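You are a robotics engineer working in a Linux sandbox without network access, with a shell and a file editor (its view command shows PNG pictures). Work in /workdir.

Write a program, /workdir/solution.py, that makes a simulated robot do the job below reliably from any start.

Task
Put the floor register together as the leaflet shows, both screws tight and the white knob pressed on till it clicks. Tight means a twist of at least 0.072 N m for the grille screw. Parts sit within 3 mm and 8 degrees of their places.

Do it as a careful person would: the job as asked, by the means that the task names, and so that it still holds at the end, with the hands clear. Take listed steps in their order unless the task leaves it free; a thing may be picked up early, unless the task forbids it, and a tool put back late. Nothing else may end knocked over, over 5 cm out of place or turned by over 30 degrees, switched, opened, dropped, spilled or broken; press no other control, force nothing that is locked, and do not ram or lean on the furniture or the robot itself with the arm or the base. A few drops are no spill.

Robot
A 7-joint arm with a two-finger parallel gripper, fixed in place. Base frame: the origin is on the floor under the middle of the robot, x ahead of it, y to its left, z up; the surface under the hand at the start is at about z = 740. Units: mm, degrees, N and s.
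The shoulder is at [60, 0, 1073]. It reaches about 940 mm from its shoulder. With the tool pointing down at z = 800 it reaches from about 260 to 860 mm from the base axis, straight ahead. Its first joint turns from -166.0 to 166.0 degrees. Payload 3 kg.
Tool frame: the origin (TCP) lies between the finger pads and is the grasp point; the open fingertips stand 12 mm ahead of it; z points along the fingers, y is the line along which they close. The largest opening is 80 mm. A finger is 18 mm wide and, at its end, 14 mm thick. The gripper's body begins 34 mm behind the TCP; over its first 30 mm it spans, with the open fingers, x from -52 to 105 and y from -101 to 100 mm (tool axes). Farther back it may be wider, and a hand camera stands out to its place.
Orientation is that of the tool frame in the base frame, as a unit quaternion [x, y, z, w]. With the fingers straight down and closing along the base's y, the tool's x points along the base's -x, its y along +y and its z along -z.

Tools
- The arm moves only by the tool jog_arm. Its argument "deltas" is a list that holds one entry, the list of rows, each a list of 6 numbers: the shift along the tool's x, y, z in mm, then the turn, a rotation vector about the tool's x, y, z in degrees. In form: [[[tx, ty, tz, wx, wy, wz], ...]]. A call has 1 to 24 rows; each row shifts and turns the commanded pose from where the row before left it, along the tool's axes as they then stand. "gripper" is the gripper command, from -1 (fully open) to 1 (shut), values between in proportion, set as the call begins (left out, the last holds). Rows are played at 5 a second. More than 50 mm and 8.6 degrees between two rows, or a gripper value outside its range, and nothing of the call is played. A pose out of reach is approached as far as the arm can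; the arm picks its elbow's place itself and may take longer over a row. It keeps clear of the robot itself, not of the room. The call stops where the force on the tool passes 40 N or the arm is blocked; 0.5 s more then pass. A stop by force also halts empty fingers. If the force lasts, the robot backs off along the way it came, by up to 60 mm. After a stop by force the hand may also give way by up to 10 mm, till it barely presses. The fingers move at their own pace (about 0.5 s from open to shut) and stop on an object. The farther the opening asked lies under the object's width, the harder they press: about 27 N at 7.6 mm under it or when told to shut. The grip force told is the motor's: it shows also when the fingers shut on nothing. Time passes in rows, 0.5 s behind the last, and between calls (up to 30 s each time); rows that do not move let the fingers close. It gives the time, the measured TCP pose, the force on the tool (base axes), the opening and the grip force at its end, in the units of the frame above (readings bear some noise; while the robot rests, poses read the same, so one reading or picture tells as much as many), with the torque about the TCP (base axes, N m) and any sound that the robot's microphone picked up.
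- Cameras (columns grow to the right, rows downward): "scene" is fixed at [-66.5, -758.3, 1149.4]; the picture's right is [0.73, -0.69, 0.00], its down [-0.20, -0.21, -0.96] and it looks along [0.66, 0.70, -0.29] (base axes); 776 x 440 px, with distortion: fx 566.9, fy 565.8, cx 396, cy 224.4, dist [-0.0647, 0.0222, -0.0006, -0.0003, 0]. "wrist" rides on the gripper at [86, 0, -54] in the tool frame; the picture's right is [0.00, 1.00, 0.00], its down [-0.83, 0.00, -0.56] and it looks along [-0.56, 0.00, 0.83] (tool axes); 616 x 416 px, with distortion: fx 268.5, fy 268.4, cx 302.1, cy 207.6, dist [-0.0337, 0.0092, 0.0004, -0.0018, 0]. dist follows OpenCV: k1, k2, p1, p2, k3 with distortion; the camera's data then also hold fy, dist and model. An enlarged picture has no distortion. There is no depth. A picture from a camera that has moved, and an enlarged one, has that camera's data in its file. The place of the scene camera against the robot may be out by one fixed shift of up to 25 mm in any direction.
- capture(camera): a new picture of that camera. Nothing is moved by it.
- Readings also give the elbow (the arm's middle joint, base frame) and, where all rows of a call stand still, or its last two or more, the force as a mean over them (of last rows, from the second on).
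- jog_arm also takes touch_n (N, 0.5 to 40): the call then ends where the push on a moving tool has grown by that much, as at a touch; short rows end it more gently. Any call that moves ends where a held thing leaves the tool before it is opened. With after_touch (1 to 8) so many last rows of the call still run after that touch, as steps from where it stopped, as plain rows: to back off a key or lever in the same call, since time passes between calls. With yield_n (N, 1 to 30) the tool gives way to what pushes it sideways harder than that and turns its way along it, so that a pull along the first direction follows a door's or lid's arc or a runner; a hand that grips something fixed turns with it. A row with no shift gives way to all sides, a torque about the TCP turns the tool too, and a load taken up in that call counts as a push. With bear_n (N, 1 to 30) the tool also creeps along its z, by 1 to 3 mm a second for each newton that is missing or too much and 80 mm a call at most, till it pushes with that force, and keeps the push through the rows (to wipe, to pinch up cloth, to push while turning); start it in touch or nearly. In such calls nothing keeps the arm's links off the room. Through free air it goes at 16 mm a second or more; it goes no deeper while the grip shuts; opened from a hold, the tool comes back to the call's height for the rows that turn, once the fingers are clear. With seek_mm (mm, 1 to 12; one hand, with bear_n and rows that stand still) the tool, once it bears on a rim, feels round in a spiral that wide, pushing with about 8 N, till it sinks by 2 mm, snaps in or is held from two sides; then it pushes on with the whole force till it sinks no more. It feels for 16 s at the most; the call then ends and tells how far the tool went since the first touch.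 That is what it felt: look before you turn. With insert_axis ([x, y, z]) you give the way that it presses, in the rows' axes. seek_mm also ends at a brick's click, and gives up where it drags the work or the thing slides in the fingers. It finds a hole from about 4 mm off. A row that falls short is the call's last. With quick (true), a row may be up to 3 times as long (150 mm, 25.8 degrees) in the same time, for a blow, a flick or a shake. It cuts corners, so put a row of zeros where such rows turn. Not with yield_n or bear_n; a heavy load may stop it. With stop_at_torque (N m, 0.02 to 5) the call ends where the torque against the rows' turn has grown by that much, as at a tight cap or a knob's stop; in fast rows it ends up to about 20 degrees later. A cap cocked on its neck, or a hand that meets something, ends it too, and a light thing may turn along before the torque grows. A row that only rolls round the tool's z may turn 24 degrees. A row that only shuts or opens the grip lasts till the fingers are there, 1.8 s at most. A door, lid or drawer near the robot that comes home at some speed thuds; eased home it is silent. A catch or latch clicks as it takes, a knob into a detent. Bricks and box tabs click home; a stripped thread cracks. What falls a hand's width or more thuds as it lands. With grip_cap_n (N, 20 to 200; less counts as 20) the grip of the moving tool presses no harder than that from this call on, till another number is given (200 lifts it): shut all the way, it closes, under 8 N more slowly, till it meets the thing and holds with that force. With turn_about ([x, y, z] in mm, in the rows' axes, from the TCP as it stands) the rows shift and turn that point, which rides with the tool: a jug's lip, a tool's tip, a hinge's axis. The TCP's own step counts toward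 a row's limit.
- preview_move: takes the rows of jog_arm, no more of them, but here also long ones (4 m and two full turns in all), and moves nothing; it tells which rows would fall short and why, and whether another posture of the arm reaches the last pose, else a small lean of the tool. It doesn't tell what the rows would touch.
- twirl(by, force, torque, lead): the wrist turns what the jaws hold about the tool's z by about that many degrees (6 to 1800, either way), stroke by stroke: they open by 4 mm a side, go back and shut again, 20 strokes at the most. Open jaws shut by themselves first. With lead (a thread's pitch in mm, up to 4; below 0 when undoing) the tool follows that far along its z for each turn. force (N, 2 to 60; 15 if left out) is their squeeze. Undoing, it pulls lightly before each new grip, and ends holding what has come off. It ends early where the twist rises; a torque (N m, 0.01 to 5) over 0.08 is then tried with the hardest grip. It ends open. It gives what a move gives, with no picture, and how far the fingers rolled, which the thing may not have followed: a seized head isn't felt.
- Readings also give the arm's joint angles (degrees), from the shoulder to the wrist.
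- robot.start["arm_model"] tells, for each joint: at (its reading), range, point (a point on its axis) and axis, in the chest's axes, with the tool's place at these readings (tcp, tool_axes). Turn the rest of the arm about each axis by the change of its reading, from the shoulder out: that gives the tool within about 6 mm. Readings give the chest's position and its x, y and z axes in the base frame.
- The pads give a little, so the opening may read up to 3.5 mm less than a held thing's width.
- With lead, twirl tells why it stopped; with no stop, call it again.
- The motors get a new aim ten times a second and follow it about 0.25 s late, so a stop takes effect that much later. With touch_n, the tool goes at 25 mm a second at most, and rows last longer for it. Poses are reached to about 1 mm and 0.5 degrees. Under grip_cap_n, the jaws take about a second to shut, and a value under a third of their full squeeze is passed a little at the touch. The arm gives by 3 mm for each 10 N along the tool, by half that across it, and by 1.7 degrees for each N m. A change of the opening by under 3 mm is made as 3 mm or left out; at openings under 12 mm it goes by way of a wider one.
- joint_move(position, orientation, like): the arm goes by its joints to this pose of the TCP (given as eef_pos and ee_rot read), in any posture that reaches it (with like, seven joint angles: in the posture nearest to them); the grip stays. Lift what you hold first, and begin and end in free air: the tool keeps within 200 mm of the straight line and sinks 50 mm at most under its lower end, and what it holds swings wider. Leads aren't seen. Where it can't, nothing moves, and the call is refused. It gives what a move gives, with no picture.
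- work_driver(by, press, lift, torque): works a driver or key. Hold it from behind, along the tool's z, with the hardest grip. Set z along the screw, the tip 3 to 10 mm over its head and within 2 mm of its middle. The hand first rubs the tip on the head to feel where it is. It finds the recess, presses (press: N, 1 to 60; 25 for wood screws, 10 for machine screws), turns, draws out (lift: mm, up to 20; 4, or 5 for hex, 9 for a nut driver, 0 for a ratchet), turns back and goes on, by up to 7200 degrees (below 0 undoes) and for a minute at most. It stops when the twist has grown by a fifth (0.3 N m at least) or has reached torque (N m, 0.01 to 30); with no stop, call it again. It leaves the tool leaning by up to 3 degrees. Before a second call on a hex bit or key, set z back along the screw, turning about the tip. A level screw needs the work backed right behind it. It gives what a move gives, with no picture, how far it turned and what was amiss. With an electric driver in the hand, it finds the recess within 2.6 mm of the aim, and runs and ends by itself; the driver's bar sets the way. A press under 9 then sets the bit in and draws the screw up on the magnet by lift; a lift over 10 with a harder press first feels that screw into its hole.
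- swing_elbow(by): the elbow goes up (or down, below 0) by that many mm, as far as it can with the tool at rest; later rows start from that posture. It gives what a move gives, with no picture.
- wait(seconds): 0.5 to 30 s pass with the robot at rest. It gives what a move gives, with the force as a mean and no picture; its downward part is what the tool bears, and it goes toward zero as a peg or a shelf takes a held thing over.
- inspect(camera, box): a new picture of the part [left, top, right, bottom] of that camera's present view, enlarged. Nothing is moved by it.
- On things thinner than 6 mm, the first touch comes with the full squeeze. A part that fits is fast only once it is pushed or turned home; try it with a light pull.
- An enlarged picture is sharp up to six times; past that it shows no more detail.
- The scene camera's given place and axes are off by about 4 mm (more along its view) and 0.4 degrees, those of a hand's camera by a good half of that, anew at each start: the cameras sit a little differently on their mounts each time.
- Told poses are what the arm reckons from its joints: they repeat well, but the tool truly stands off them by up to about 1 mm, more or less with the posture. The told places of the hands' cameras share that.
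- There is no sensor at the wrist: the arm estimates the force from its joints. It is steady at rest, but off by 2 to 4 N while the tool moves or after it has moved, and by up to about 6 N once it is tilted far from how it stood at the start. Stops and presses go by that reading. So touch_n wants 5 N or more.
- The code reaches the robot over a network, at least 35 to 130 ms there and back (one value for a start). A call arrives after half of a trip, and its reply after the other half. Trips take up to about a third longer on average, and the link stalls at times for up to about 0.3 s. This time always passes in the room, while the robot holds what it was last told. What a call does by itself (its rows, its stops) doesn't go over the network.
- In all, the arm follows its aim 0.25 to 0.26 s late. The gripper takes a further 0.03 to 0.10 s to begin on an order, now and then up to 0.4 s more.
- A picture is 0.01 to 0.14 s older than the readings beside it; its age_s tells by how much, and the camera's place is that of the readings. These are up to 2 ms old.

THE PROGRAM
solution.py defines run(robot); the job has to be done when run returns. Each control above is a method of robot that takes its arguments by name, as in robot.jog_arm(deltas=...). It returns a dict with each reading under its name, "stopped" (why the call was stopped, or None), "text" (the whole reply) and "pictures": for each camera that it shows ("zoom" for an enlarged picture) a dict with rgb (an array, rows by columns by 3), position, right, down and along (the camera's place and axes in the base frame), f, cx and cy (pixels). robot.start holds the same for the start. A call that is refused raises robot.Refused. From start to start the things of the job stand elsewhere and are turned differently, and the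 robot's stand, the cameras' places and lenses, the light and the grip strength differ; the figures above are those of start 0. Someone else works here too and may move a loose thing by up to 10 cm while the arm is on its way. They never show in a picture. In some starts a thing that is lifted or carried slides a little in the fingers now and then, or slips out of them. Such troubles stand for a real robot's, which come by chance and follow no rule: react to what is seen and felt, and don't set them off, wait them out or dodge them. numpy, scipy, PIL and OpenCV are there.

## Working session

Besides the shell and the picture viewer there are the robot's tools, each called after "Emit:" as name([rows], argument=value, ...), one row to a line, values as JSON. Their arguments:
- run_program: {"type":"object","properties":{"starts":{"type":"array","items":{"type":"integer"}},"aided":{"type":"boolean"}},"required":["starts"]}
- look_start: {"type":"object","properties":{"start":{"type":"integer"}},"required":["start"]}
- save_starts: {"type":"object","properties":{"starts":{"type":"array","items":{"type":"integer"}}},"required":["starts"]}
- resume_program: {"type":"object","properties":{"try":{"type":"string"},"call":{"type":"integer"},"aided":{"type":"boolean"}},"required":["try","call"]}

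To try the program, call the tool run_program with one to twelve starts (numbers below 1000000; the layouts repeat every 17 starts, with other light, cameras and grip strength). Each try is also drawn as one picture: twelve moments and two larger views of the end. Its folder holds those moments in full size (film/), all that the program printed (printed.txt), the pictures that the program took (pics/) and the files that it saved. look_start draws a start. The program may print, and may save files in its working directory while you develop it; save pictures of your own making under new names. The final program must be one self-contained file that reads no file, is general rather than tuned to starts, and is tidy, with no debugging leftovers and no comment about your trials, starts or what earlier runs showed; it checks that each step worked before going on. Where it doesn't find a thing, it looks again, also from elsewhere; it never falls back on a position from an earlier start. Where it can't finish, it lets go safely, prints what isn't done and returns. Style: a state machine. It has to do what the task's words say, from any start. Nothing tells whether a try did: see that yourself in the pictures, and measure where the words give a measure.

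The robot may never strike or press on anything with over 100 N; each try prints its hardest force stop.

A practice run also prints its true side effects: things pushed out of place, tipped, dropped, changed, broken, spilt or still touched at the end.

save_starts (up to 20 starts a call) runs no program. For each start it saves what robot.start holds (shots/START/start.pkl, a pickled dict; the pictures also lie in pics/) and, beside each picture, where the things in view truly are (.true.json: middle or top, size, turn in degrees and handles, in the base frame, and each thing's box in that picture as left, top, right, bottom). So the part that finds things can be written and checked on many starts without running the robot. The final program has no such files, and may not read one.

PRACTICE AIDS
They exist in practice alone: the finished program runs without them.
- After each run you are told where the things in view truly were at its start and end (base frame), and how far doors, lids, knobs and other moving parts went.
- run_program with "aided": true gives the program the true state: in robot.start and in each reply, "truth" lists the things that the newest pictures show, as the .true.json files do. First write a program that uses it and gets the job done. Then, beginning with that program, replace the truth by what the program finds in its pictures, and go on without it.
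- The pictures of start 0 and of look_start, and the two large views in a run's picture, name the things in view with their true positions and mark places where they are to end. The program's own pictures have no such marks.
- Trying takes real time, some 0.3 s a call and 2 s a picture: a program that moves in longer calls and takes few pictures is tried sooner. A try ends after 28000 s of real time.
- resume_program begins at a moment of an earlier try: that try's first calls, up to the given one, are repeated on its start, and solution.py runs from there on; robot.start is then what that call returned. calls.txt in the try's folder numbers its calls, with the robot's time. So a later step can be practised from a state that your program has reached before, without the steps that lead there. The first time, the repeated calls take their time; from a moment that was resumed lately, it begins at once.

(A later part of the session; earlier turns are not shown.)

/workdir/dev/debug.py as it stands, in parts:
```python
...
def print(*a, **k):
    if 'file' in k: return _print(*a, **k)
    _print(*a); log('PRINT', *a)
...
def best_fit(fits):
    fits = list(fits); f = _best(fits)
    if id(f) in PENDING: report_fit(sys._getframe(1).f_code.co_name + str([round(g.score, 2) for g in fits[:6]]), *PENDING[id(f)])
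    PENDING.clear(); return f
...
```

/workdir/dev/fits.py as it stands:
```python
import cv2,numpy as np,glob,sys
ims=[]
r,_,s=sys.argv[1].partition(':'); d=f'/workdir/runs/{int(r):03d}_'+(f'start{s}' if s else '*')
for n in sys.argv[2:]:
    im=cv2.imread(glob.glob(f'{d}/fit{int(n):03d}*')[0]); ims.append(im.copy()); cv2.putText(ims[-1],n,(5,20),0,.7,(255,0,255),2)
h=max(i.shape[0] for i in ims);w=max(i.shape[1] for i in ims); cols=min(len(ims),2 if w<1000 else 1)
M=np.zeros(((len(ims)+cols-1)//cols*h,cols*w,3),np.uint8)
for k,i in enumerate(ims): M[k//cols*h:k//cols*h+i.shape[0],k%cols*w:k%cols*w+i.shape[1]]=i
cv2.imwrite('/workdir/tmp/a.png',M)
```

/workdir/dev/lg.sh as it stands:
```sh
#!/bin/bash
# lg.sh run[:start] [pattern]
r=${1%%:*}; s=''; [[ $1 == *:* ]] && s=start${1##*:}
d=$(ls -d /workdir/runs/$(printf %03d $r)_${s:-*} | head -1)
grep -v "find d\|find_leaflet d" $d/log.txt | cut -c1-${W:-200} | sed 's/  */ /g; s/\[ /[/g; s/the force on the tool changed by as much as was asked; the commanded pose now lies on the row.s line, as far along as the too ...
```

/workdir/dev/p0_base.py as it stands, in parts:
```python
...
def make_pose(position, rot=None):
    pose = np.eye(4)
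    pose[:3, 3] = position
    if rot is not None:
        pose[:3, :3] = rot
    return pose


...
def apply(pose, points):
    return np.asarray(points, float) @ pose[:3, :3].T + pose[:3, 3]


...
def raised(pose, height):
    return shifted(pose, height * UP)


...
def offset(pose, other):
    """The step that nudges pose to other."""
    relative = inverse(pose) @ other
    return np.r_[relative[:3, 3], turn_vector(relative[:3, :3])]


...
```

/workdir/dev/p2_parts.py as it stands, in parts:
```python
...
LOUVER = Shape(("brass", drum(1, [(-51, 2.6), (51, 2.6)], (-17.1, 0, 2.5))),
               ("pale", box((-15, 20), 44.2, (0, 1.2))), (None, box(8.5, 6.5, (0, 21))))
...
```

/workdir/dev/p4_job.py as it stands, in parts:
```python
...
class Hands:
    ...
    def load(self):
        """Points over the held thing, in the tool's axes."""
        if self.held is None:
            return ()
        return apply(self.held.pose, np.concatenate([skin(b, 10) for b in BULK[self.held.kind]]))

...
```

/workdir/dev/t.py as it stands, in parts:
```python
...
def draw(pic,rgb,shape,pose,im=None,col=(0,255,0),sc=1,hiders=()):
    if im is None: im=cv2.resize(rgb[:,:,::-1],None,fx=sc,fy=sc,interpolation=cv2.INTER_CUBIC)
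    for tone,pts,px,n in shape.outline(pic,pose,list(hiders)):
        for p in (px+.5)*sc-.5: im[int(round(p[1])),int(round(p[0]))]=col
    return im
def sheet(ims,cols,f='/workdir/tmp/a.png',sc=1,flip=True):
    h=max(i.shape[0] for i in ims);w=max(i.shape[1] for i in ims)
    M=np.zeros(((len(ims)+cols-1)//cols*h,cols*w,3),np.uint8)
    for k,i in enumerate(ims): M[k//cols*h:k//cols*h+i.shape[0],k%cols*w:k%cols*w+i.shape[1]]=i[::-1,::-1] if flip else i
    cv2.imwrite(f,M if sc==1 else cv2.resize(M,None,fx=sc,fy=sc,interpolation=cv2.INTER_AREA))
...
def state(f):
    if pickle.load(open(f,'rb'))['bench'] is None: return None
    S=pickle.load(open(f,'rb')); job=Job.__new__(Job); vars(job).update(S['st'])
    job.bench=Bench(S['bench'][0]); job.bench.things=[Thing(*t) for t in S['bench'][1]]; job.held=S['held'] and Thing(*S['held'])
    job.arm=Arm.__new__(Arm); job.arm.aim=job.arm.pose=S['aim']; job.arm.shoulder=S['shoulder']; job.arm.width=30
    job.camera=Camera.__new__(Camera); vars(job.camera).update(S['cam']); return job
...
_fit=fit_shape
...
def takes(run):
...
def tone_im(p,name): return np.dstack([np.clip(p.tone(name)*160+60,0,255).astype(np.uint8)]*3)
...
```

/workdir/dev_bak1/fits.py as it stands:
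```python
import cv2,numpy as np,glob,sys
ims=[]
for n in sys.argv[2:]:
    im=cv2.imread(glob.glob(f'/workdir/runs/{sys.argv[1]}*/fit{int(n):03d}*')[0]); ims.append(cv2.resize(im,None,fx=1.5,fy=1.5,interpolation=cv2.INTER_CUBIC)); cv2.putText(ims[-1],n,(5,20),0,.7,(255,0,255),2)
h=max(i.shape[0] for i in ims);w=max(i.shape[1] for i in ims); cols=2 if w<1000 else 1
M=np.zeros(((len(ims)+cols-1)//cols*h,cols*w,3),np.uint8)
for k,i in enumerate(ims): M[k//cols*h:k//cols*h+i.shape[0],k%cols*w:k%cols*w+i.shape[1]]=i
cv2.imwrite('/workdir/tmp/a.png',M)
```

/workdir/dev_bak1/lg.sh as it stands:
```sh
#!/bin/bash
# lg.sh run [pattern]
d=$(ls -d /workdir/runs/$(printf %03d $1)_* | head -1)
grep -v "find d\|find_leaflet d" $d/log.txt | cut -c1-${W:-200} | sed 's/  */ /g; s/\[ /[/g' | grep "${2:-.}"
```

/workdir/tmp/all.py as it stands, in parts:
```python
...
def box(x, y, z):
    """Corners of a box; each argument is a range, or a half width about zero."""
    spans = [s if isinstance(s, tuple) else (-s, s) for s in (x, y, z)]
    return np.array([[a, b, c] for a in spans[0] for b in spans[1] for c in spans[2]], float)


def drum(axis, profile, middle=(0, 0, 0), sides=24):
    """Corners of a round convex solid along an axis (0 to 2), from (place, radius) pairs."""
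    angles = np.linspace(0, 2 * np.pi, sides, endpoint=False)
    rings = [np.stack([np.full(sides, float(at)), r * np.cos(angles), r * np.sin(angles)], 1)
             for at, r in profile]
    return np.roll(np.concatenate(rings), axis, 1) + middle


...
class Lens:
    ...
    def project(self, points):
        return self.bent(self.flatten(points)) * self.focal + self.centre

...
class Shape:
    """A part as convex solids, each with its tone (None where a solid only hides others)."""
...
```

```bash
cd /workdir && W=230 dev/lg.sh 44:146 | grep -v "settle" | sed -n '/STEP check_louver/,$p' | awk '/STEP take_louver/{n++} n>=3' | head -42
```

```text
[104 167s] STEP take_louver
[107 171s] fit#47 LOUVER refit d [2.33 -0.14 0. 0. 0. 0.57] score 0.94 n 313 at [401.97 327.77 740. ] -83.2
[109 175s] feel [-0. -0. -62.] False h 21.5 aim [-0.66 -0.96 0.49] F [1.7, 1.0, 1.0]
[112 179s] grip 0 -> 11.3 42.0
[113 180s] STEP seat_louver
[117 186s] fit#48 ? check_hold[0.61, 0.44, 0.35, 0.64] d [2.7 -1.2 2.02 -0.08 1.3 0.36] score 0.64 n 256 at [541.92 182.44 805.04] -89.5
[117 186s] held louver [2.91 1.2 15.68] x [57.29 -0.36 1.25] y [-0.36 -57.3 0.07]
[117 186s] fit#49 FRAME refit_frame d [0. 0.97 0.01 -0. -0.14 0.05] score 0.68 n 60 at [545.1 101.49 740.01] -89.9
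[123 195s] feel [-0. -0. -41.] False h 34.7 aim [-3.48 0.02 1.07] F [-1.3, -6.6, 3.2]
[124 197s] jog_arm {'touch_n': 8.0} -> stopped in row 6: touch [545.8 185.7 769.9] F [0.1 -4. 2.6
[124 197s] feel [-0. -0. -9.] True h 29.9 aim [0. 0. 0.] F [0.1, -4.0, 2.6]
[127 200s] fit#50 ? check_hold[0.59, 0.59, 0.5, 0.67] d [3.42 -1.31 2.37 -0.15 -0.81 0.05] score 0.67 n 251 at [542.17 184.57 805.15] -89.7
[127 200s] held louver [6.39 2.49 13.37] x [57.3 -0.41 0.44] y [-0.41 -57.3 0.23]
[127 200s] fit#51 FRAME refit_frame d [0. 2.33 -1.9 0. -0.12 0.06] score 0.73 n 60 at [546.46 101.49 738.1 ] -89.9
[130 204s] jog_arm {'touch_n': 10} -> stopped in row 3: touch [549.3 193.1 811.4] F [0.3 -0.2 -0.5]
[130 204s] feel [-0. -0. -41.] True h 71.4 aim [0. 0. 0.] F [0.3, -0.2, -0.5]
[133 206s] fit#52 ? check_hold[0.5, 0.22, 0.07, 0.6] d [1.06 -0.59 2.3 -0.07 0.07 0.07] score 0.60 n 252 at [542.75 183.38 805.15] -90.0
[133 206s] held louver [7.48 3.07 11.08] x [57.3 -0.48 0.51] y [-0.48 -57.3 0.29]
[133 206s] fit#53 FRAME refit_frame d [0. 1.03 -0.06 0. -0.14 0.05] score 0.66 n 62 at [545.16 101.49 739.94] -89.9
[139 214s] jog_arm {'touch_n': 10} -> stopped in row 5: touch [548.1 192.3 807.1] F [1. -0.1 6.3]
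[139 214s] feel [-0. -0. -41.] True h 67.1 aim [0. 0. 0.] F [1.0, -0.1, 6.3]
[142 216s] fit#54 ? check_hold[0.48, 0.24, 0.09, 0.58] d [-0.52 -1.27 2.96 -0.46 6.83 -1.02] score 0.58 n 209 at [542.69 186.44 803.4 ] -91.0
[142 216s] held louver [6.99 4.32 8.1 ] x [56.83 0.61 7.31] y [0.51 -57.29 0.83]
[142 216s] fit#55 FRAME refit_frame d [0. 2.65 -2.03 -0. -0.12 0.07] score 0.77 n 66 at [546.78 101.49 737.97] -89.9
[148 223s] jog_arm {'touch_n': 10} -> stopped in row 5: touch [550.9 194.5 804.8] F [-2.6 -1.9 10. ]
[148 223s] feel [-0. -0. -41.] True h 64.8 aim [0. 0. 0.] F [-2.6, -1.9, 10.0]
[148 223s] TROUBLE seat_louver the louver does not go down into its notches
[148 223s] PRINT seat_louver: the louver does not go down into its notches
[150 226s] STEP seat_louver
[154 230s] fit#56 ? check_hold[0.55, 0.54, 0.1, 0.61] d [3.03 -0.6 3.95 0.27 -3.2 1.54] score 0.61 n 227 at [542.88 182.63 804.34] -88.1
[154 230s] held louver [10.49 4.9 4.56] x [57.14 -0.97 4.15] y [-1. -57.29 0.41]
[154 230s] fit#57 FRAME refit_frame d [0. 1.27 -0.11 0. -0.13 0.02] score 0.69 n 68 at [545.4 101.49 739.89] -89.9
[159 236s] jog_arm {'touch_n': 10} -> stopped in row 4: touch [551.6 197.9 802.6] F [-1.8 -1.5 5.7]
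[159 236s] feel [-0. -0. -41.] True h 62.6 aim [0. 0. 0.] F [-1.8, -1.5, 5.7]
[162 239s] fit#58 ? check_hold[0.51, 0.46, 0.13, 0.56] d [1.6 -0.53 2.53 0.03 -1.4 0.48] score 0.56 n 201 at [542.79 183.5 803.37] -89.6
[162 239s] held louver [12.27 5.38 2.15] x [57.22 -1.46 2.75] y [-1.47 -57.28 0.34]
[162 239s] fit#59 FRAME refit_frame d [0. 1.12 0.09 0. -0.1 0.03] score 0.68 n 77 at [545.25 101.49 740.09] -89.9
[168 246s] jog_arm {'touch_n': 10} -> stopped in row 3: touch [552. 198.5 802.3] F [-3.5 -0.7 4.2]
[168 246s] feel [-0. -0. -41.] True h 62.3 aim [0. 0. 0.] F [-3.5, -0.7, 4.2]
[171 248s] fit#60 ? check_hold[0.55, 0.46, 0.11, 0.47] d [1.32 -0.67 1.42 0.01 -1.52 0.35] score 0.55 n 207 at [542.71 184.08 803.35] -89.8
[171 248s] held louver [13.67 6. 0.8 ] x [57.26 -1.82 1.24] y [-1.83 -57.27 0.32]
[171 248s] fit#61 FRAME refit_frame d [0. 1.12 0.31 0. -0.1 0.03] score 0.70 n 82 at [545.25 101.49 740.31] -89.9
```

View /workdir/runs/044_start146/film.png

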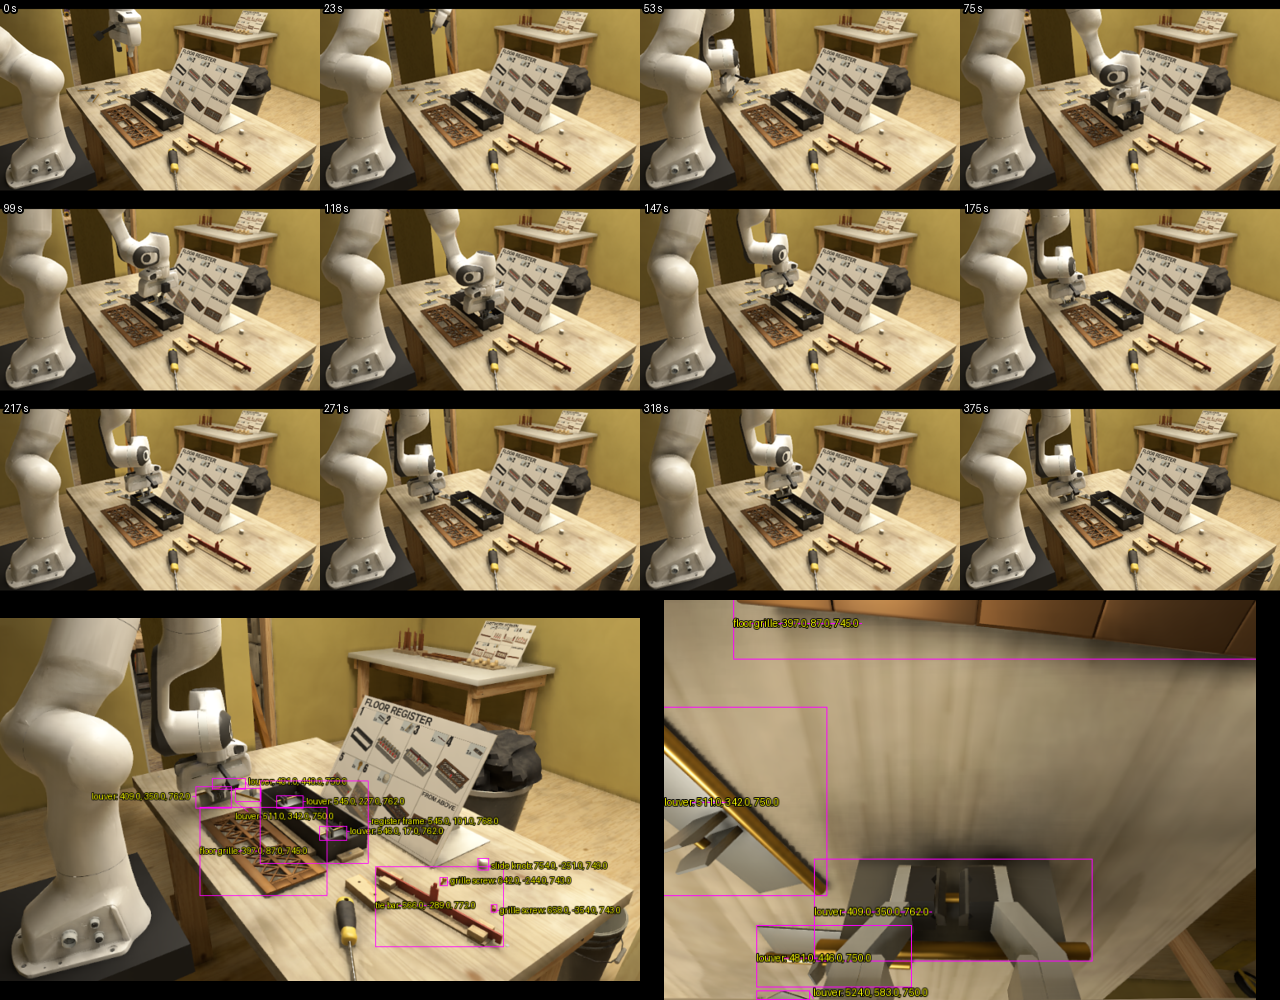

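```bash
cd /workdir && python3 dev/fits.py 44:146 48 50; for s in 136 137 138 139 140 158 142 143 144 145 146 147; do echo $s $(dev/lg.sh 44:$s | grep -A1 "check_hold" | grep -B1 "held louver" | grep score | sed 's/.* d \[\([^ ]*\) \([^ ]*\) \([^ ]*\) .*score \([^ ]*\) .*/\4(\1,\2,\3)/' | head -9); done
```

```text
136 0.84(-0.93,0.06,-0.07) 0.92(1.17,-0.21,-1.72) 0.89(0.78,0.04,2.19) 0.96(0.63,0.03,0.09) 0.85(0.41,-0.09,2.45) 0.76(1.7,0.41,5.25) 0.66(1.39,0.23,2.76) 0.70(-0.35,-0.33,0.89) 0.63(-0.18,-0.26,0.53)
137 0.52(-0.86,0.44,2.31) 0.86(0.02,-0.12,-0.08) 0.60(-0.12,0.34,-0.37) 0.68(0.,0.28,0.06) 0.76(-0.38,0.35,-0.61) 0.62(-0.17,-0.96,0.4) 0.62(0.2,0.29,-0.15)
138 0.77(0.2,0.48,-0.01) 0.82(-0.18,1.05,1.96) 0.72(0.66,0.17,-0.13) 0.76(1.47,-1.21,1.59) 0.66(-0.81,0.2,0.58) 0.71(-0.28,0.24,0.14) 0.84(-0.29,-0.11,0.18) 0.64(-0.52,0.02,0.49)
139 0.63(-0.53,0.49,2.25) 0.80(0.33,0.28,-0.23) 0.87(-0.18,0.,5.36) 0.87(0.04,0.12,0.06) 0.90(0.1,-0.06,-0.5) 0.78(-0.2,0.14,-2.17) 0.92(-0.14,-0.11,-0.29) 0.93(-0.08,0.24,-0.24)
140 0.83(-0.14,0.04,2.1) 0.92(0.07,-0.16,-0.42) 0.93(0.26,-0.12,-0.11) 0.81(0.13,-0.3,0.09) 0.85(-0.02,-0.39,0.06) 0.87(0.2,-0.29,0.14) 0.88(0.77,-1.57,4.04)
158 0.94(0.16,-0.01,0.09) 0.89(-0.9,-0.12,0.11) 0.90(-0.53,-0.09,-0.27) 0.88(0.59,-0.13,0.44) 0.86(-0.49,-0.1,0.06) 0.65(0.56,0.16,2.75)
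142 0.76(0.18,0.06,0.33) 0.84(-0.99,0.16,2.69) 0.84(1.25,0.26,0.36) 0.69(2.41,0.56,2.65) 0.66(-0.06,-0.07,0.38) 0.68(2.61,0.48,0.17) 0.68(2.35,0.54,2.88)
143 0.76(0.05,0.01,2.25) 0.79(0.12,0.09,-0.23) 0.73(-0.02,0.01,-0.13) 0.57(1.16,-0.04,0.16) 0.92(-0.08,-0.02,-0.28) 0.62(0.18,-0.15,0.3) 0.74(0.16,0.73,1.75)
144 0.84(-0.26,0.08,2.63) 0.75(0.17,0.13,-1.21) 0.87(-0.06,0.17,-0.06) 0.77(0.34,-0.05,0.25) 0.79(0.08,0.07,0.41) 0.76(0.01,-0.04,0.09) 0.76(0.04,-0.09,-0.05) 0.76(-0.01,0.12,0.27) 0.61(0.3,-0.01,-0.13)
145 0.95(-0.37,0.08,0.38) 0.76(-0.42,0.13,0.38) 0.83(0.42,-0.05,0.6) 0.81(-0.5,-0.14,0.4) 0.73(-0.67,-0.33,0.52) 0.93(-0.37,-0.1,0.58) 0.83(-0.24,0.04,0.43)
146 0.82(-0.7,-0.02,-0.19) 0.83(0.04,-0.02,-0.51) 0.59(-2.03,1.,2.67) 0.89(1.41,-0.79,1.38) 0.93(-1.35,1.23,1.24) 0.64(2.7,-1.2,2.02) 0.67(3.42,-1.31,2.37) 0.60(1.06,-0.59,2.3) 0.58(-0.52,-1.27,2.96)
147 0.93(0.4,0.2,0.62) 0.81(0.99,-0.03,-0.42) 0.68(4.37,-1.15,2.66) 0.62(2.75,-1.69,2.33) 0.55(1.53,-0.59,3.09) 0.53(2.47,-1.19,2.85) 0.76(0.08,-0.17,-0.13) 0.82(-0.4,0.02,0.4) 0.70(2.11,0.32,0.58)
```

View /workdir/tmp/a.png

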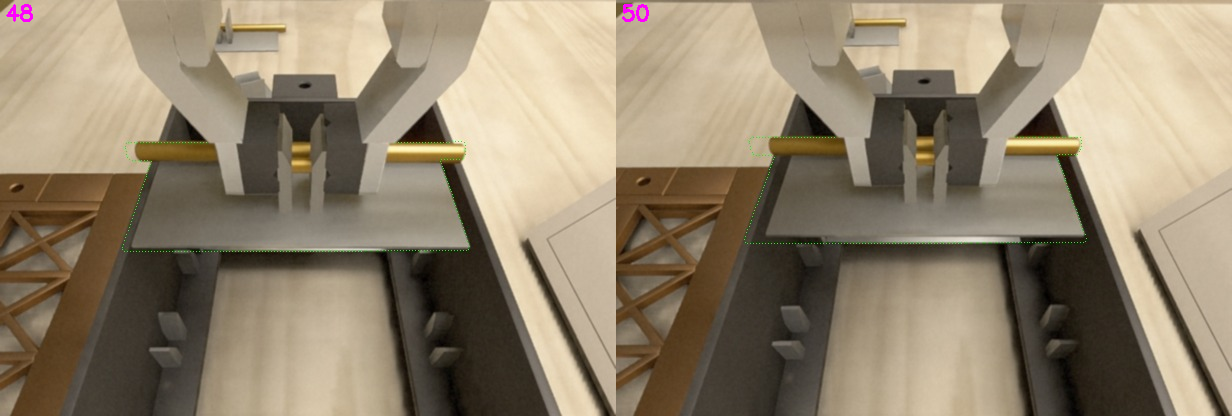

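```bash
cd /workdir && cat >> dev/t.py <<'E'
def before(d,call):
    n=max(k for k in (int(os.path.basename(f)[5:-4]) for f in glob.glob(d+'/state*.pkl')) if k<call)
    return n,state(f'{d}/state{n}.pkl')
def rundirs(*rs): return [d for r in rs for d in sorted(glob.glob(f'/workdir/runs/{r:03d}_start*'))]
E
cat > tmp/l.py <<'E'
exec(open('/workdir/dev/t.py').read())
C=[]
for d in rundirs(44):
    seen=set(); T=takes(d); prev=None
    for p in T:
        if p.step=='seat_louver' and prev=='take_louver':
            n,job=before(d,p.call); p.tones={}; p.held=job.held.pose; p.name=d[-3:]+f':{p.call}'; p.frame=job.frame; C.append(p)
        prev=p.step
pickle.dump(C,open('/workdir/tmp/inhand.pkl','wb')); print(len(C))
S=[c for c in C if c.name in('146:117',)]+[C[k] for k in (7,20,50,-9)]
sheet([im for p in S for im in (p.rgb[:,:,::-1],tone_im(p,'pale'),tone_im(p,'brass'))],3,sc=.7)
E
python3 tmp/l.py
```

```text
82
```

View /workdir/tmp/a.png

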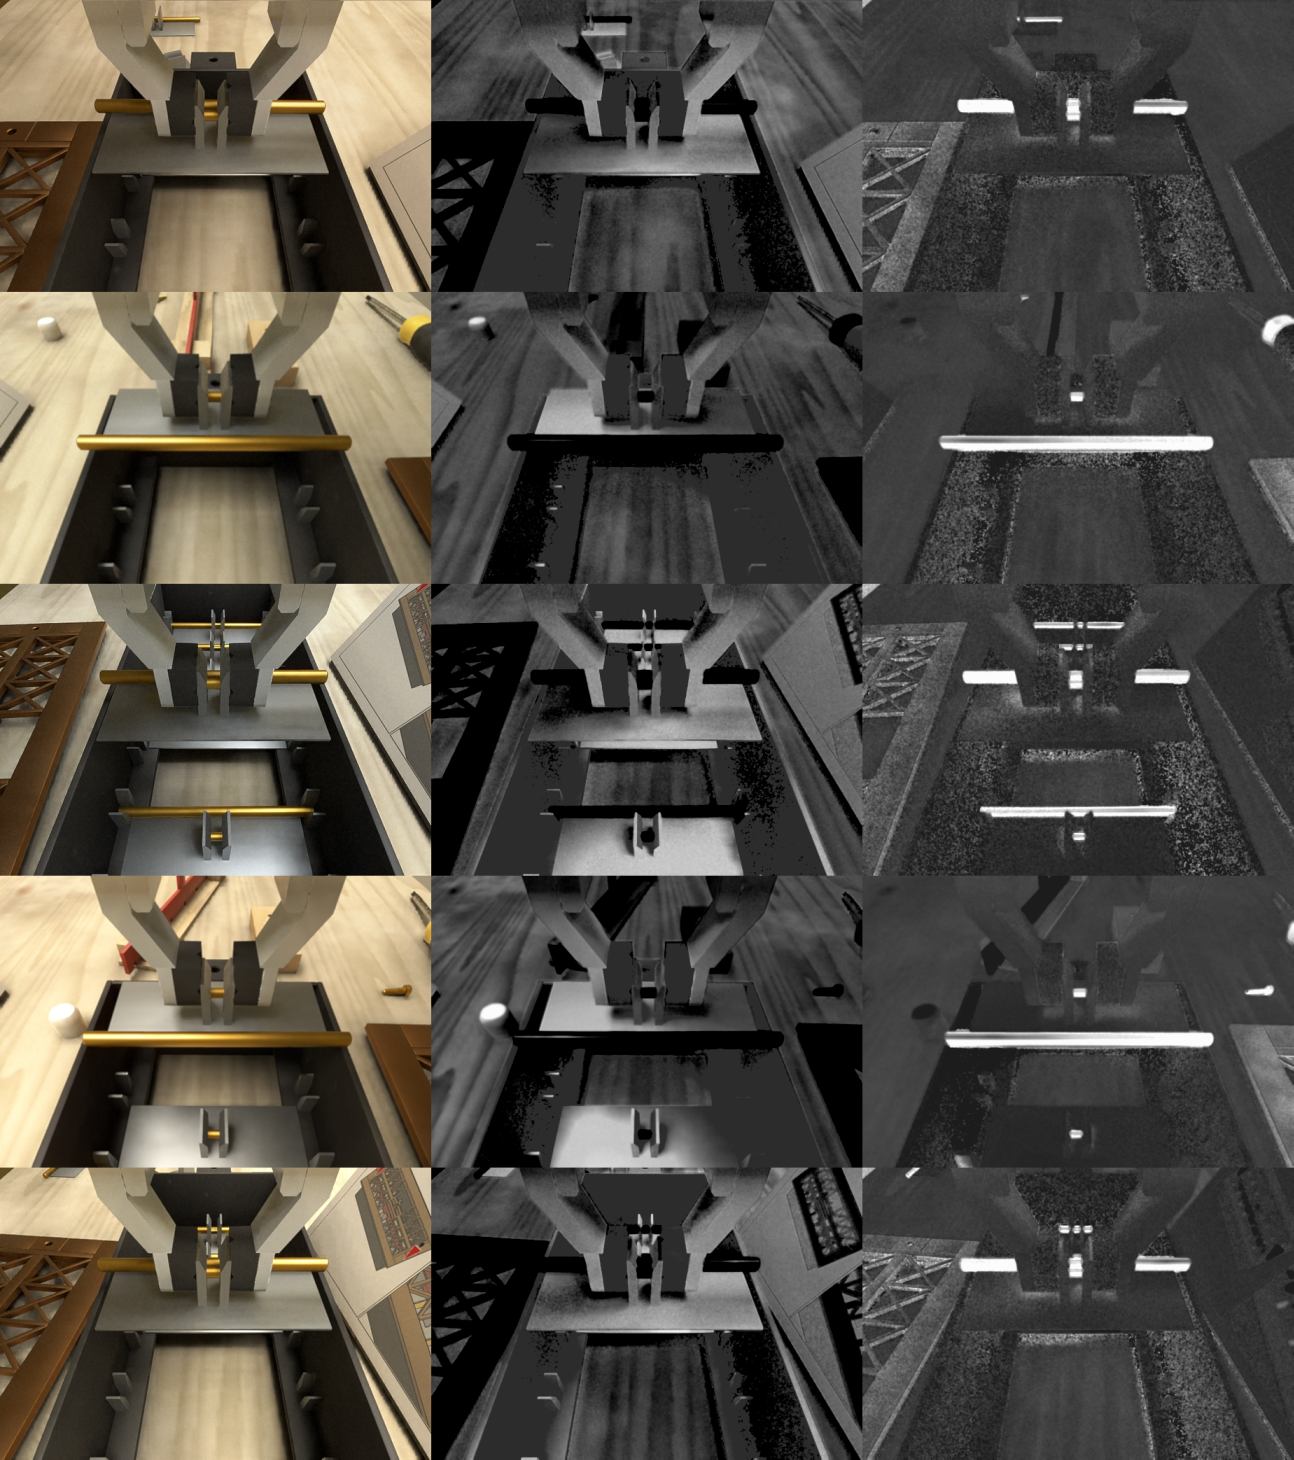

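```bash
cd /workdir && cat > tmp/l2.py <<'E'
exec(open('/workdir/dev/t.py').read())
C=pickle.load(open('/workdir/tmp/inhand.pkl','rb'))
good=[]
for p in C:
    g=p.hand@p.held; f=_fit(LOUVER,[p],g,(3,.5,3,0,10,0),1.5)
    if f.score>.8 and np.abs(offset(g,f.pose)[:3]).max()<.7: good.append((p,f.pose))
print(len(good),sum(p.held[0,0]>0 for p,_ in good))
ims=[]
for p,pose in good[:3]+good[-3:]:
    c=p.project(apply(pose,[0,0,12])).astype(int); im=cv2.resize(p.rgb[c[1]-50:c[1]+50,c[0]-50:c[0]+50,::-1],None,fx=4,fy=4,interpolation=cv2.INTER_CUBIC)
    for z in (8,12,16):
        q=(p.project(apply(pose,[0,0,z]))-c+50.5)*4; cv2.circle(im,(int(q[0]),int(q[1])),2,(0,255,0),-1)
    ims.append(im)
sheet(ims,3)
pickle.dump([(p.name,q) for p,q in good],open('/workdir/tmp/good.pkl','wb'))
E
python3 tmp/l2.py
```

```text
28 20
```

View /workdir/tmp/a.png

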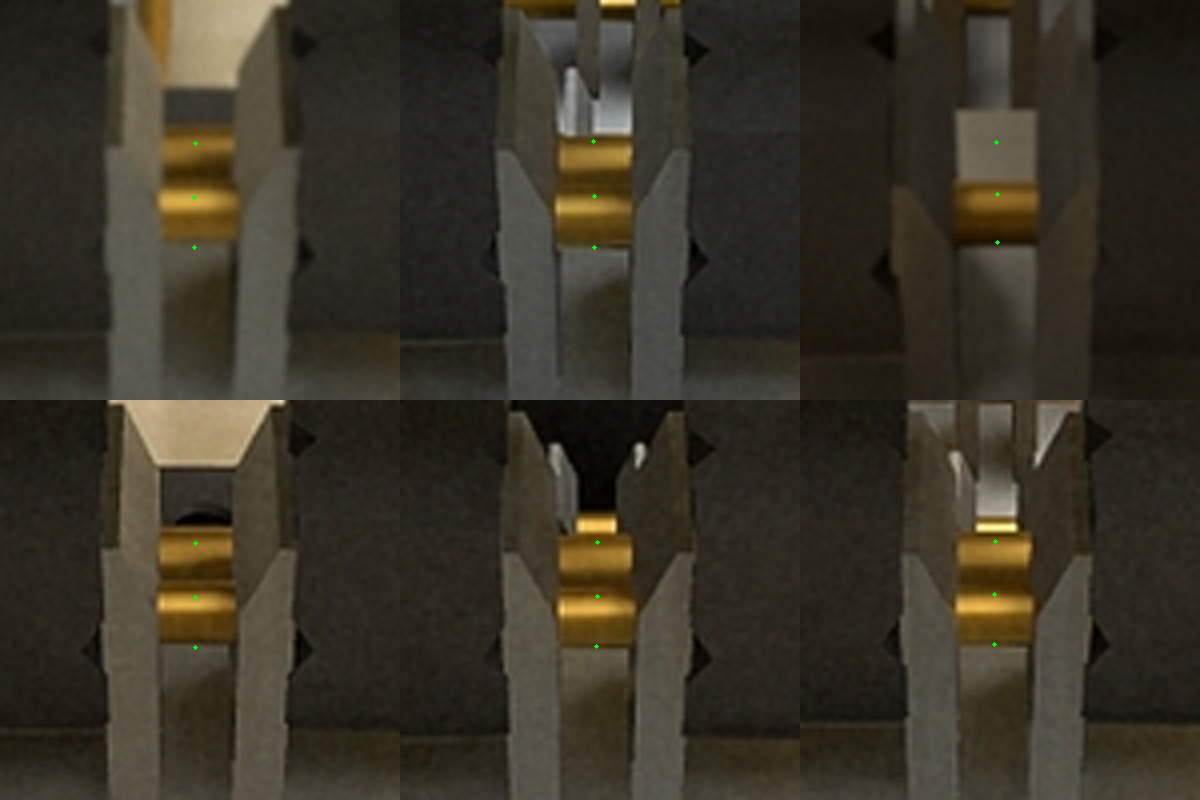

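```bash
cd /workdir && cat > tmp/l3.py <<'E'
exec(open('/workdir/dev/t.py').read())
C=pickle.load(open('/workdir/tmp/inhand.pkl','rb'))
ROD=Shape(("brass", drum(1, [(-51, 2.6), (51, 2.6)], (-17.1, 0, 2.5))),(None,box(8.5,6.5,(0,21))))
AX=np.array([-17.1,0,2.5]); L2=Shape(*[(t,c-AX) for t,c in LOUVER.solids])
o=[]
for p in C:
    g=p.hand@p.held
    f=best_fit(_fit(ROD,[p],raised(g,-s),(3,.5,3,0,0,0),n) for s,n in ((0, 1.5), (2.5, 1.5), (5, 1.5), (0, 6)))
    g2=f.pose@make_pose(AX); f2=best_fit(_fit(L2,[p],g2,(0,0,0,0,8,0),n) for n in (1.5,5))
    d=offset(g,f.pose)
    o.append(f"{p.name} {'F' if p.held[0,0]>0 else 'N'} {f.score:.2f} {d[0]:4.1f} {d[1]:4.1f} {d[2]:4.1f} p{offset(g2,f2.pose)[4]:5.1f} {f2.score:.2f}")
for k in range(0,len(o),3): print(' | '.join(o[k:k+3]))
E
python3 tmp/l3.py
```

```text
136:35 N 0.91 -0.2  0.1 -0.1 p  1.8 0.80 | 136:80 F 0.94  0.6 -0.1 -5.1 p -1.4 0.88 | 136:102 F 0.89  0.4  0.1 -3.5 p -0.8 0.87
136:124 F 0.94  0.3  0.0 -0.0 p  1.0 0.84 | 136:196 F 0.81  0.3  0.2 -0.0 p -0.2 0.81 | 136:266 F 0.57  0.4  0.2 -0.8 p  0.1 0.58
136:334 F 0.56  0.0  0.0 -0.2 p -0.9 0.72 | 137:32 N 0.83  0.9  0.1 -0.6 p -1.0 0.63 | 137:61 F 0.98 -0.8 -0.1 -0.4 p  1.1 0.82
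137:82 F 0.84 -0.8  0.1 -0.6 p  0.9 0.51 | 137:105 F 0.80 -0.8  0.2 -0.4 p  0.6 0.59 | 137:138 F 0.84 -0.9  0.1 -1.0 p  0.4 0.66
137:159 F 0.52  0.1 -0.3  1.7 p  6.4 0.45 | 137:195 F 0.83 -0.7  0.1 -0.6 p  1.3 0.49 | 138:34 N 0.94  0.6  0.2  0.1 p  0.7 0.87
138:57 N 0.37  1.6  0.1  1.2 p -0.3 0.30 | 138:82 F 0.95  0.5 -0.1 -0.0 p  1.1 0.68 | 138:111 F 0.89 -0.7  0.2  0.5 p -0.2 0.64
138:133 F 0.80 -0.3  0.2  0.0 p -0.3 0.72 | 138:155 F 0.83 -0.1 -0.1  0.1 p -0.5 0.84 | 138:178 F 0.81 -0.5 -0.1  0.4 p -0.6 0.62
139:33 N 0.74  0.3  0.3 -0.3 p  0.7 0.56 | 139:57 N 0.85  0.7  0.1 -0.3 p  0.7 0.72 | 139:80 N 0.94  0.3  0.1  0.1 p  0.4 0.91
139:103 F 0.92 -0.8  0.2 -0.4 p  1.2 0.68 | 139:133 F 0.81 -0.7  0.1 -3.0 p -1.6 0.75 | 139:154 F 0.97 -0.4 -0.1 -0.6 p -0.4 0.87
139:179 F 0.92 -0.6  0.2 -0.6 p -0.1 0.88 | 140:31 N 0.97 -0.0  0.0 -0.1 p  0.9 0.85 | 140:54 N 0.95  0.3 -0.2 -0.3 p  0.7 0.89
140:78 F 0.96  0.1 -0.1 -0.1 p  0.7 0.91 | 140:100 F 0.78  0.2 -0.2  0.2 p  0.7 0.83 | 140:122 F 0.75  0.1 -0.3  0.2 p  0.3 0.83
140:143 F 0.91  0.3 -0.3  0.3 p  0.3 0.90 | 140:166 F 0.51 -0.2 -0.5  4.6 p  2.9 0.36 | 142:31 N 0.91 -0.0  0.0 -0.5 p -3.0 0.74
142:54 N 0.95 -1.0  0.2  0.3 p  0.3 0.81 | 142:78 F 0.53  0.4  0.2 -0.6 p  1.0 0.44 | 142:100 F 0.70  0.3  0.1 -0.3 p -0.6 0.58
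142:121 F 0.80 -0.2  0.1  0.2 p  0.3 0.66 | 142:143 F 0.76  0.3  0.0 -0.2 p -0.2 0.61 | 142:167 F 0.74 -0.5  0.1  0.1 p -0.3 0.59
143:35 N 0.93  0.2 -0.1 -0.2 p  0.4 0.77 | 143:56 N 0.91  0.3 -0.0 -0.2 p  0.3 0.80 | 143:78 F 0.97 -0.9  0.1 -0.5 p  1.5 0.63
143:102 F 0.76 -0.2 -0.0 -0.1 p -0.5 0.58 | 143:125 F 0.85 -0.1 -0.3 -0.4 p -0.3 0.88 | 143:147 N 0.81  0.1 -0.2 -0.1 p -1.1 0.62
143:170 N 0.41  2.0 -0.0  0.7 p -0.9 0.33 | 144:31 N 0.90  0.0 -0.1  0.0 p  0.4 0.82 | 144:57 N 0.86  0.5 -0.1 -4.6 p -1.5 0.65
144:79 N 0.90  0.4 -0.0 -0.2 p  0.8 0.82 | 144:117 F 0.91 -0.6 -0.0 -0.3 p  0.4 0.70 | 144:138 F 0.74 -0.5  0.1 -0.0 p -0.1 0.80
144:208 F 0.63 -0.6 -0.3 -5.4 p -2.4 0.56 | 144:312 F 0.80 -0.7 -0.0  0.0 p  0.2 0.65 | 144:356 F 0.74 -1.1  0.2 -1.0 p -0.8 0.73
145:34 N 0.93 -0.2  0.0  0.5 p  0.6 0.91 | 145:57 N 0.84 -0.1 -0.0  0.4 p  1.0 0.72 | 145:79 F 0.78 -0.1  0.0  0.3 p  1.0 0.77
145:102 F 0.81 -0.4 -0.2  0.3 p -0.6 0.79 | 145:123 F 0.72 -0.1 -0.6  0.8 p -0.5 0.71 | 145:158 F 0.92 -0.6 -0.2  0.3 p  0.1 0.94
145:196 F 0.83 -0.1 -0.1  0.4 p -0.3 0.86 | 146:34 N 0.88  0.1 -0.1 -0.2 p  1.9 0.78 | 146:57 N 0.86  0.4 -0.1 -0.5 p  0.8 0.87
146:88 F 0.92 -0.7  0.1 -0.2 p  1.6 0.68 | 146:117 F 0.79 -0.3 -0.0 -0.0 p  0.6 0.63 | 147:31 F 0.96 -0.2  0.1  0.4 p  1.6 0.78
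147:55 F 0.71  0.2 -0.1 -3.7 p -0.4 0.72 | 147:80 F 0.77 -0.1  0.3  0.4 p  0.8 0.62 | 147:135 N 0.91  0.4 -0.3 -0.1 p  0.8 0.78
147:159 F 0.79 -0.2  0.0  0.5 p  0.2 0.86 | 147:181 F 0.79  0.6  0.2  0.2 p  3.7 0.55 | 147:207 F 0.76  0.9 -0.1 -4.1 p -1.1 0.83
147:268 F 0.78  0.6 -0.1  0.4 p  0.4 0.61 | 158:31 F 0.94 -0.3 -0.0 -0.0 p  1.2 0.90 | 158:52 F 0.90 -0.6 -0.1  0.1 p -0.2 0.90
158:72 F 0.73 -0.3 -0.2 -0.3 p -0.4 0.89 | 158:93 F 0.72  0.5  0.0 -5.4 p -1.9 0.81 | 158:115 F 0.82 -0.2 -0.1  0.0 p -0.6 0.84
158:137 F 0.80  0.0 -0.0 -2.7 p -0.5 0.63
```

```bash
cd /workdir && cat > tmp/l4.py <<'E'
exec(open('/workdir/dev/t.py').read())
C=pickle.load(open('/workdir/tmp/inhand.pkl','rb'))
ROD=Shape(("brass", drum(1, [(-51, 2.6), (51, 2.6)], (-17.1, 0, 2.5))),(None,box(8.5,6.5,(0,21))))
ims=[]
for p in C:
  if p.name in('138:57','143:170','137:159','140:166','142:78','136:266'):
    g=p.hand@p.held
    f=best_fit(_fit(ROD,[p],raised(g,-s),(3,.5,3,0,0,0),n) for s,n in ((0, 1.5), (2.5, 1.5), (5, 1.5), (0, 6)))
    c=int(p.project(apply(g,[-17,0,2]))[1]); a=slice(max(c-60,0),c+60)
    ims+=[draw(p,p.rgb,ROD,f.pose)[a],tone_im(p,'brass')[a]]
sheet(ims,2)
E
python3 tmp/l4.py
```

```text
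(no output)
```

View /workdir/tmp/a.png

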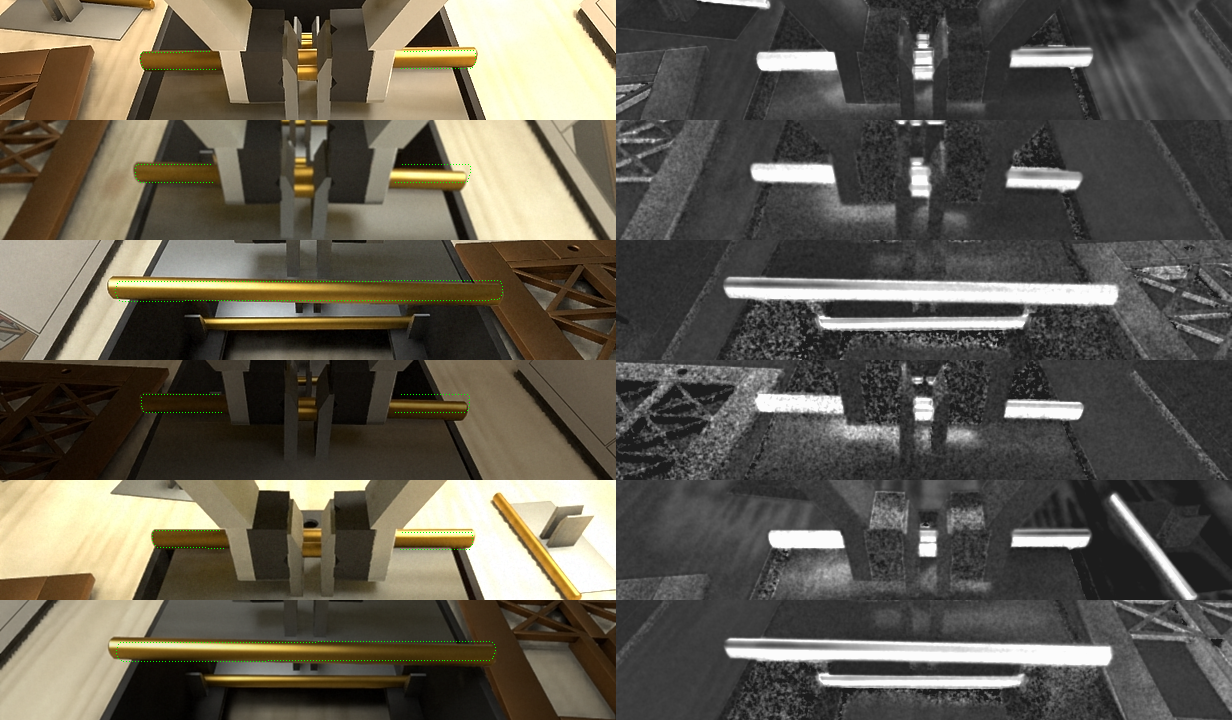

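```bash
cd /workdir && sed -i 's/(3,.5,3,0,0,0)/(3,.5,3,2,0,.3)/; s/p{offset(g2,f2.pose)\[4\]:5.1f} {f2.score:.2f}/r{d[3]:4.1f} w{d[5]:4.1f}/; s/range(0,len(o),3): print(. | ..join(o\[k:k+3\]))/range(0,len(o),4): print(" | ".join(o[k:k+4]))/' tmp/l3.py && python3 tmp/l3.py | sed 's/  */ /g'
```

```text
136:35 N 0.92 -0.2 0.1 -0.1 r 0.1 w 0.0 | 136:80 F 0.91 0.6 -0.1 -5.1 r-0.0 w 0.0 | 136:102 F 0.89 0.4 0.1 -3.5 r 0.0 w-0.0 | 136:124 F 0.95 0.4 0.0 0.0 r 0.2 w 0.0
136:196 F 0.80 0.3 0.2 -0.0 r-0.0 w-0.0 | 136:266 F 0.95 0.4 0.2 -0.3 r 0.7 w-0.0 | 136:334 F 0.93 0.1 -0.0 0.2 r 0.6 w 0.0 | 137:32 N 0.86 0.8 0.1 -0.6 r 0.3 w-0.0
137:61 F 0.98 -1.0 -0.1 -0.5 r-0.1 w 0.0 | 137:82 F 0.85 -0.7 0.1 -0.6 r 0.1 w 0.0 | 137:105 F 0.81 -0.8 0.2 -0.4 r 0.2 w-0.0 | 137:138 F 0.85 -0.9 0.1 -0.9 r 0.4 w-0.0
137:159 F 0.82 -0.3 -0.5 0.2 r-1.7 w 0.1 | 137:195 F 0.83 -0.7 0.1 -0.6 r-0.0 w-0.0 | 138:34 N 0.85 0.7 0.2 0.1 r 0.4 w-0.0 | 138:57 N 0.93 -1.3 -0.3 3.4 r 1.7 w-0.1
138:82 F 0.95 0.5 -0.1 -0.0 r 0.1 w 0.0 | 138:111 F 0.88 -0.7 0.2 0.5 r-0.0 w-0.0 | 138:133 F 0.79 -0.3 0.2 0.0 r 0.1 w-0.0 | 138:155 F 0.81 -0.1 -0.1 0.1 r-0.1 w 0.0
138:178 F 0.81 -0.5 -0.0 0.4 r 0.0 w 0.0 | 139:33 N 0.74 0.3 0.2 -0.2 r 0.1 w 0.0 | 139:57 N 0.84 0.7 0.1 -0.3 r-0.0 w 0.0 | 139:80 N 0.93 0.3 0.0 0.1 r 0.1 w-0.0
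139:103 F 0.93 -0.8 0.2 -0.4 r 0.1 w-0.0 | 139:133 F 0.84 -0.7 0.1 -3.0 r 0.1 w-0.0 | 139:154 F 0.97 -0.4 -0.0 -0.6 r-0.1 w 0.0 | 139:179 F 0.92 -0.6 0.1 -0.6 r 0.3 w 0.0
140:31 N 0.97 -0.0 0.0 -0.1 r 0.0 w 0.0 | 140:54 N 0.96 0.2 -0.1 -0.2 r-0.1 w 0.0 | 140:78 F 0.99 0.2 -0.1 -0.1 r-0.2 w-0.0 | 140:100 F 0.91 0.2 -0.2 0.1 r-0.3 w 0.0
140:122 F 0.84 0.3 -0.2 0.1 r-0.4 w 0.0 | 140:143 F 0.95 0.4 -0.2 0.3 r-0.2 w 0.0 | 140:166 F 0.97 -0.3 -0.5 3.4 r-1.6 w 0.1 | 142:31 N 0.91 -0.0 0.0 -0.5 r-0.0 w 0.0
142:54 N 0.95 -0.9 0.1 0.3 r 0.1 w 0.0 | 142:78 F 0.97 0.4 0.2 0.0 r 0.9 w-0.0 | 142:100 F 0.83 0.4 0.1 0.0 r 0.5 w-0.0 | 142:121 F 0.82 -0.2 0.1 0.2 r-0.2 w-0.0
142:143 F 0.82 0.3 0.0 -0.0 r 0.2 w 0.0 | 142:167 F 0.82 -0.4 0.1 0.3 r 0.3 w-0.0 | 143:35 N 0.93 0.2 -0.1 -0.2 r 0.0 w 0.0 | 143:56 N 0.90 0.4 -0.1 -0.3 r 0.1 w-0.0
143:78 F 0.99 -0.9 0.1 -0.4 r-0.1 w-0.0 | 143:102 F 0.75 -0.2 -0.0 -0.1 r 0.2 w 0.0 | 143:125 F 0.90 -0.0 -0.3 -0.4 r 0.3 w 0.1 | 143:147 N 0.80 0.1 -0.2 -0.1 r 0.0 w-0.0
143:170 N 0.92 0.4 0.2 1.9 r 1.8 w-0.0 | 144:31 N 0.90 0.0 -0.1 -0.0 r-0.1 w-0.0 | 144:57 N 0.88 0.5 -0.1 -4.6 r 0.1 w-0.0 | 144:79 N 0.90 0.4 -0.0 -0.2 r-0.0 w-0.0
144:117 F 0.94 -0.6 0.0 -0.2 r-0.3 w-0.0 | 144:138 F 0.75 -0.5 0.0 0.0 r 0.1 w-0.0 | 144:208 F 0.72 -0.5 -0.2 -5.5 r 0.3 w 0.1 | 144:312 F 0.82 -0.7 0.1 0.1 r-0.2 w 0.0
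144:356 F 0.86 -1.1 0.2 -0.7 r 0.4 w-0.0 | 145:34 N 0.92 -0.2 0.0 0.5 r 0.0 w-0.0 | 145:57 N 0.84 -0.1 -0.0 0.4 r 0.0 w-0.0 | 145:79 F 0.79 -0.1 0.0 0.4 r-0.0 w-0.0
145:102 F 0.81 -0.4 -0.2 0.3 r 0.1 w 0.1 | 145:123 F 0.72 -0.1 -0.5 0.8 r-0.3 w 0.1 | 145:158 F 0.92 -0.6 -0.1 0.3 r-0.1 w 0.0 | 145:196 F 0.83 -0.1 -0.1 0.4 r-0.1 w 0.0
146:34 N 0.86 0.1 -0.1 -0.3 r-0.2 w-0.0 | 146:57 N 0.86 0.4 -0.1 -0.5 r 0.0 w-0.0 | 146:88 F 0.93 -0.7 0.1 -0.2 r 0.2 w-0.0 | 146:117 F 0.80 -0.2 0.1 -0.1 r-0.4 w 0.0
147:31 F 0.96 -0.2 0.1 0.5 r 0.2 w-0.0 | 147:55 F 0.76 0.2 -0.1 -3.7 r 0.1 w 0.1 | 147:80 F 0.76 -0.1 0.3 0.4 r-0.0 w-0.0 | 147:135 N 0.90 0.5 -0.3 -0.1 r-0.2 w-0.0
147:159 F 0.80 -0.1 0.1 0.5 r 0.2 w 0.0 | 147:181 F 0.83 1.0 0.2 0.6 r 0.2 w-0.0 | 147:207 F 0.81 1.0 -0.1 -4.0 r 0.2 w 0.0 | 147:268 F 0.81 0.6 -0.1 0.5 r 0.2 w 0.1
158:31 F 0.94 -0.3 -0.0 -0.0 r-0.0 w 0.0 | 158:52 F 0.92 -0.5 -0.2 0.1 r 0.2 w 0.0 | 158:72 F 0.85 -0.3 -0.2 -0.2 r 0.3 w 0.0 | 158:93 F 0.73 0.5 0.0 -5.4 r-0.0 w 0.0
158:115 F 0.82 -0.2 -0.0 0.0 r-0.1 w 0.0 | 158:137 F 0.82 0.1 -0.0 -2.7 r 0.1 w 0.0
```

```bash
cd /workdir && for s in 136 137 138 139 140 158 142 143 144 145 146 147; do echo "== $s"; W=260 dev/lg.sh 44:$s | grep -B0 "left the tool\|passed its limit\|thud\|STEP" | awk '/STEP/{st=$4;next} /TROUBLE|PRINT/{next} {print st, $0}' | sed 's/the commanded pose is now the measured one//; s/(the readings are from after the stop)//; s/jog_arm//; s/the force on the tool passed its limit at/LIMIT/; s/the held thing left the tool/LEFT/; s/stopped in//' | head -9 | cut -c1-150; done
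```

```text
== 136
find_frame --
look_round --
take_louver --
seat_louver --
check_louver --
take_louver --
seat_louver [53 95s]  {} ->  row 10: LEFT;  [593.5 234.8 848.3] F [-1.1 1.4 0.1] w 0.0 
take_louver --
seat_louver [64 116s]  {} ->  row 21: LEFT;  [600.3 25.4 850.6] F [-0.3 3.1 -0.4] w 0.0 
== 137
find_frame --
look_round --
take_louver --
seat_louver --
seat_louver --
check_louver --
take_louver --
seat_louver --
check_louver --
== 138
find_frame --
look_round --
take_louver --
seat_louver --
check_louver --
take_louver --
seat_louver --
check_louver --
take_louver --
== 139
find_frame --
look_round --
take_louver --
seat_louver --
check_louver --
take_louver --
seat_louver --
check_louver --
take_louver --
== 140
find_frame --
look_round --
take_louver --
seat_louver --
check_louver --
take_louver --
seat_louver --
check_louver --
take_louver --
== 158
find_frame --
look_round --
take_louver --
seat_louver --
check_louver --
take_louver --
seat_louver --
check_louver --
take_louver --
== 142
find_frame --
look_round --
take_louver --
seat_louver --
check_louver --
take_louver --
seat_louver --
check_louver --
take_louver --
== 143
find_frame --
look_round --
take_louver --
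seat_louver --
check_louver --
take_louver --
seat_louver --
check_louver --
take_louver --
== 144
find_frame --
look_round --
take_louver --
seat_louver --
check_louver --
take_louver --
seat_louver --
check_louver --
take_louver --
== 145
find_frame --
look_round --
take_louver --
seat_louver --
check_louver --
take_louver --
seat_louver --
check_louver --
take_louver --
== 146
find_frame --
look_round --
take_louver --
seat_louver --
check_louver --
take_louver --
seat_louver --
check_louver --
take_louver --
== 147
find_frame --
look_round --
take_louver --
seat_louver --
check_louver --
take_louver --
seat_louver --
check_louver --
take_louver --
```

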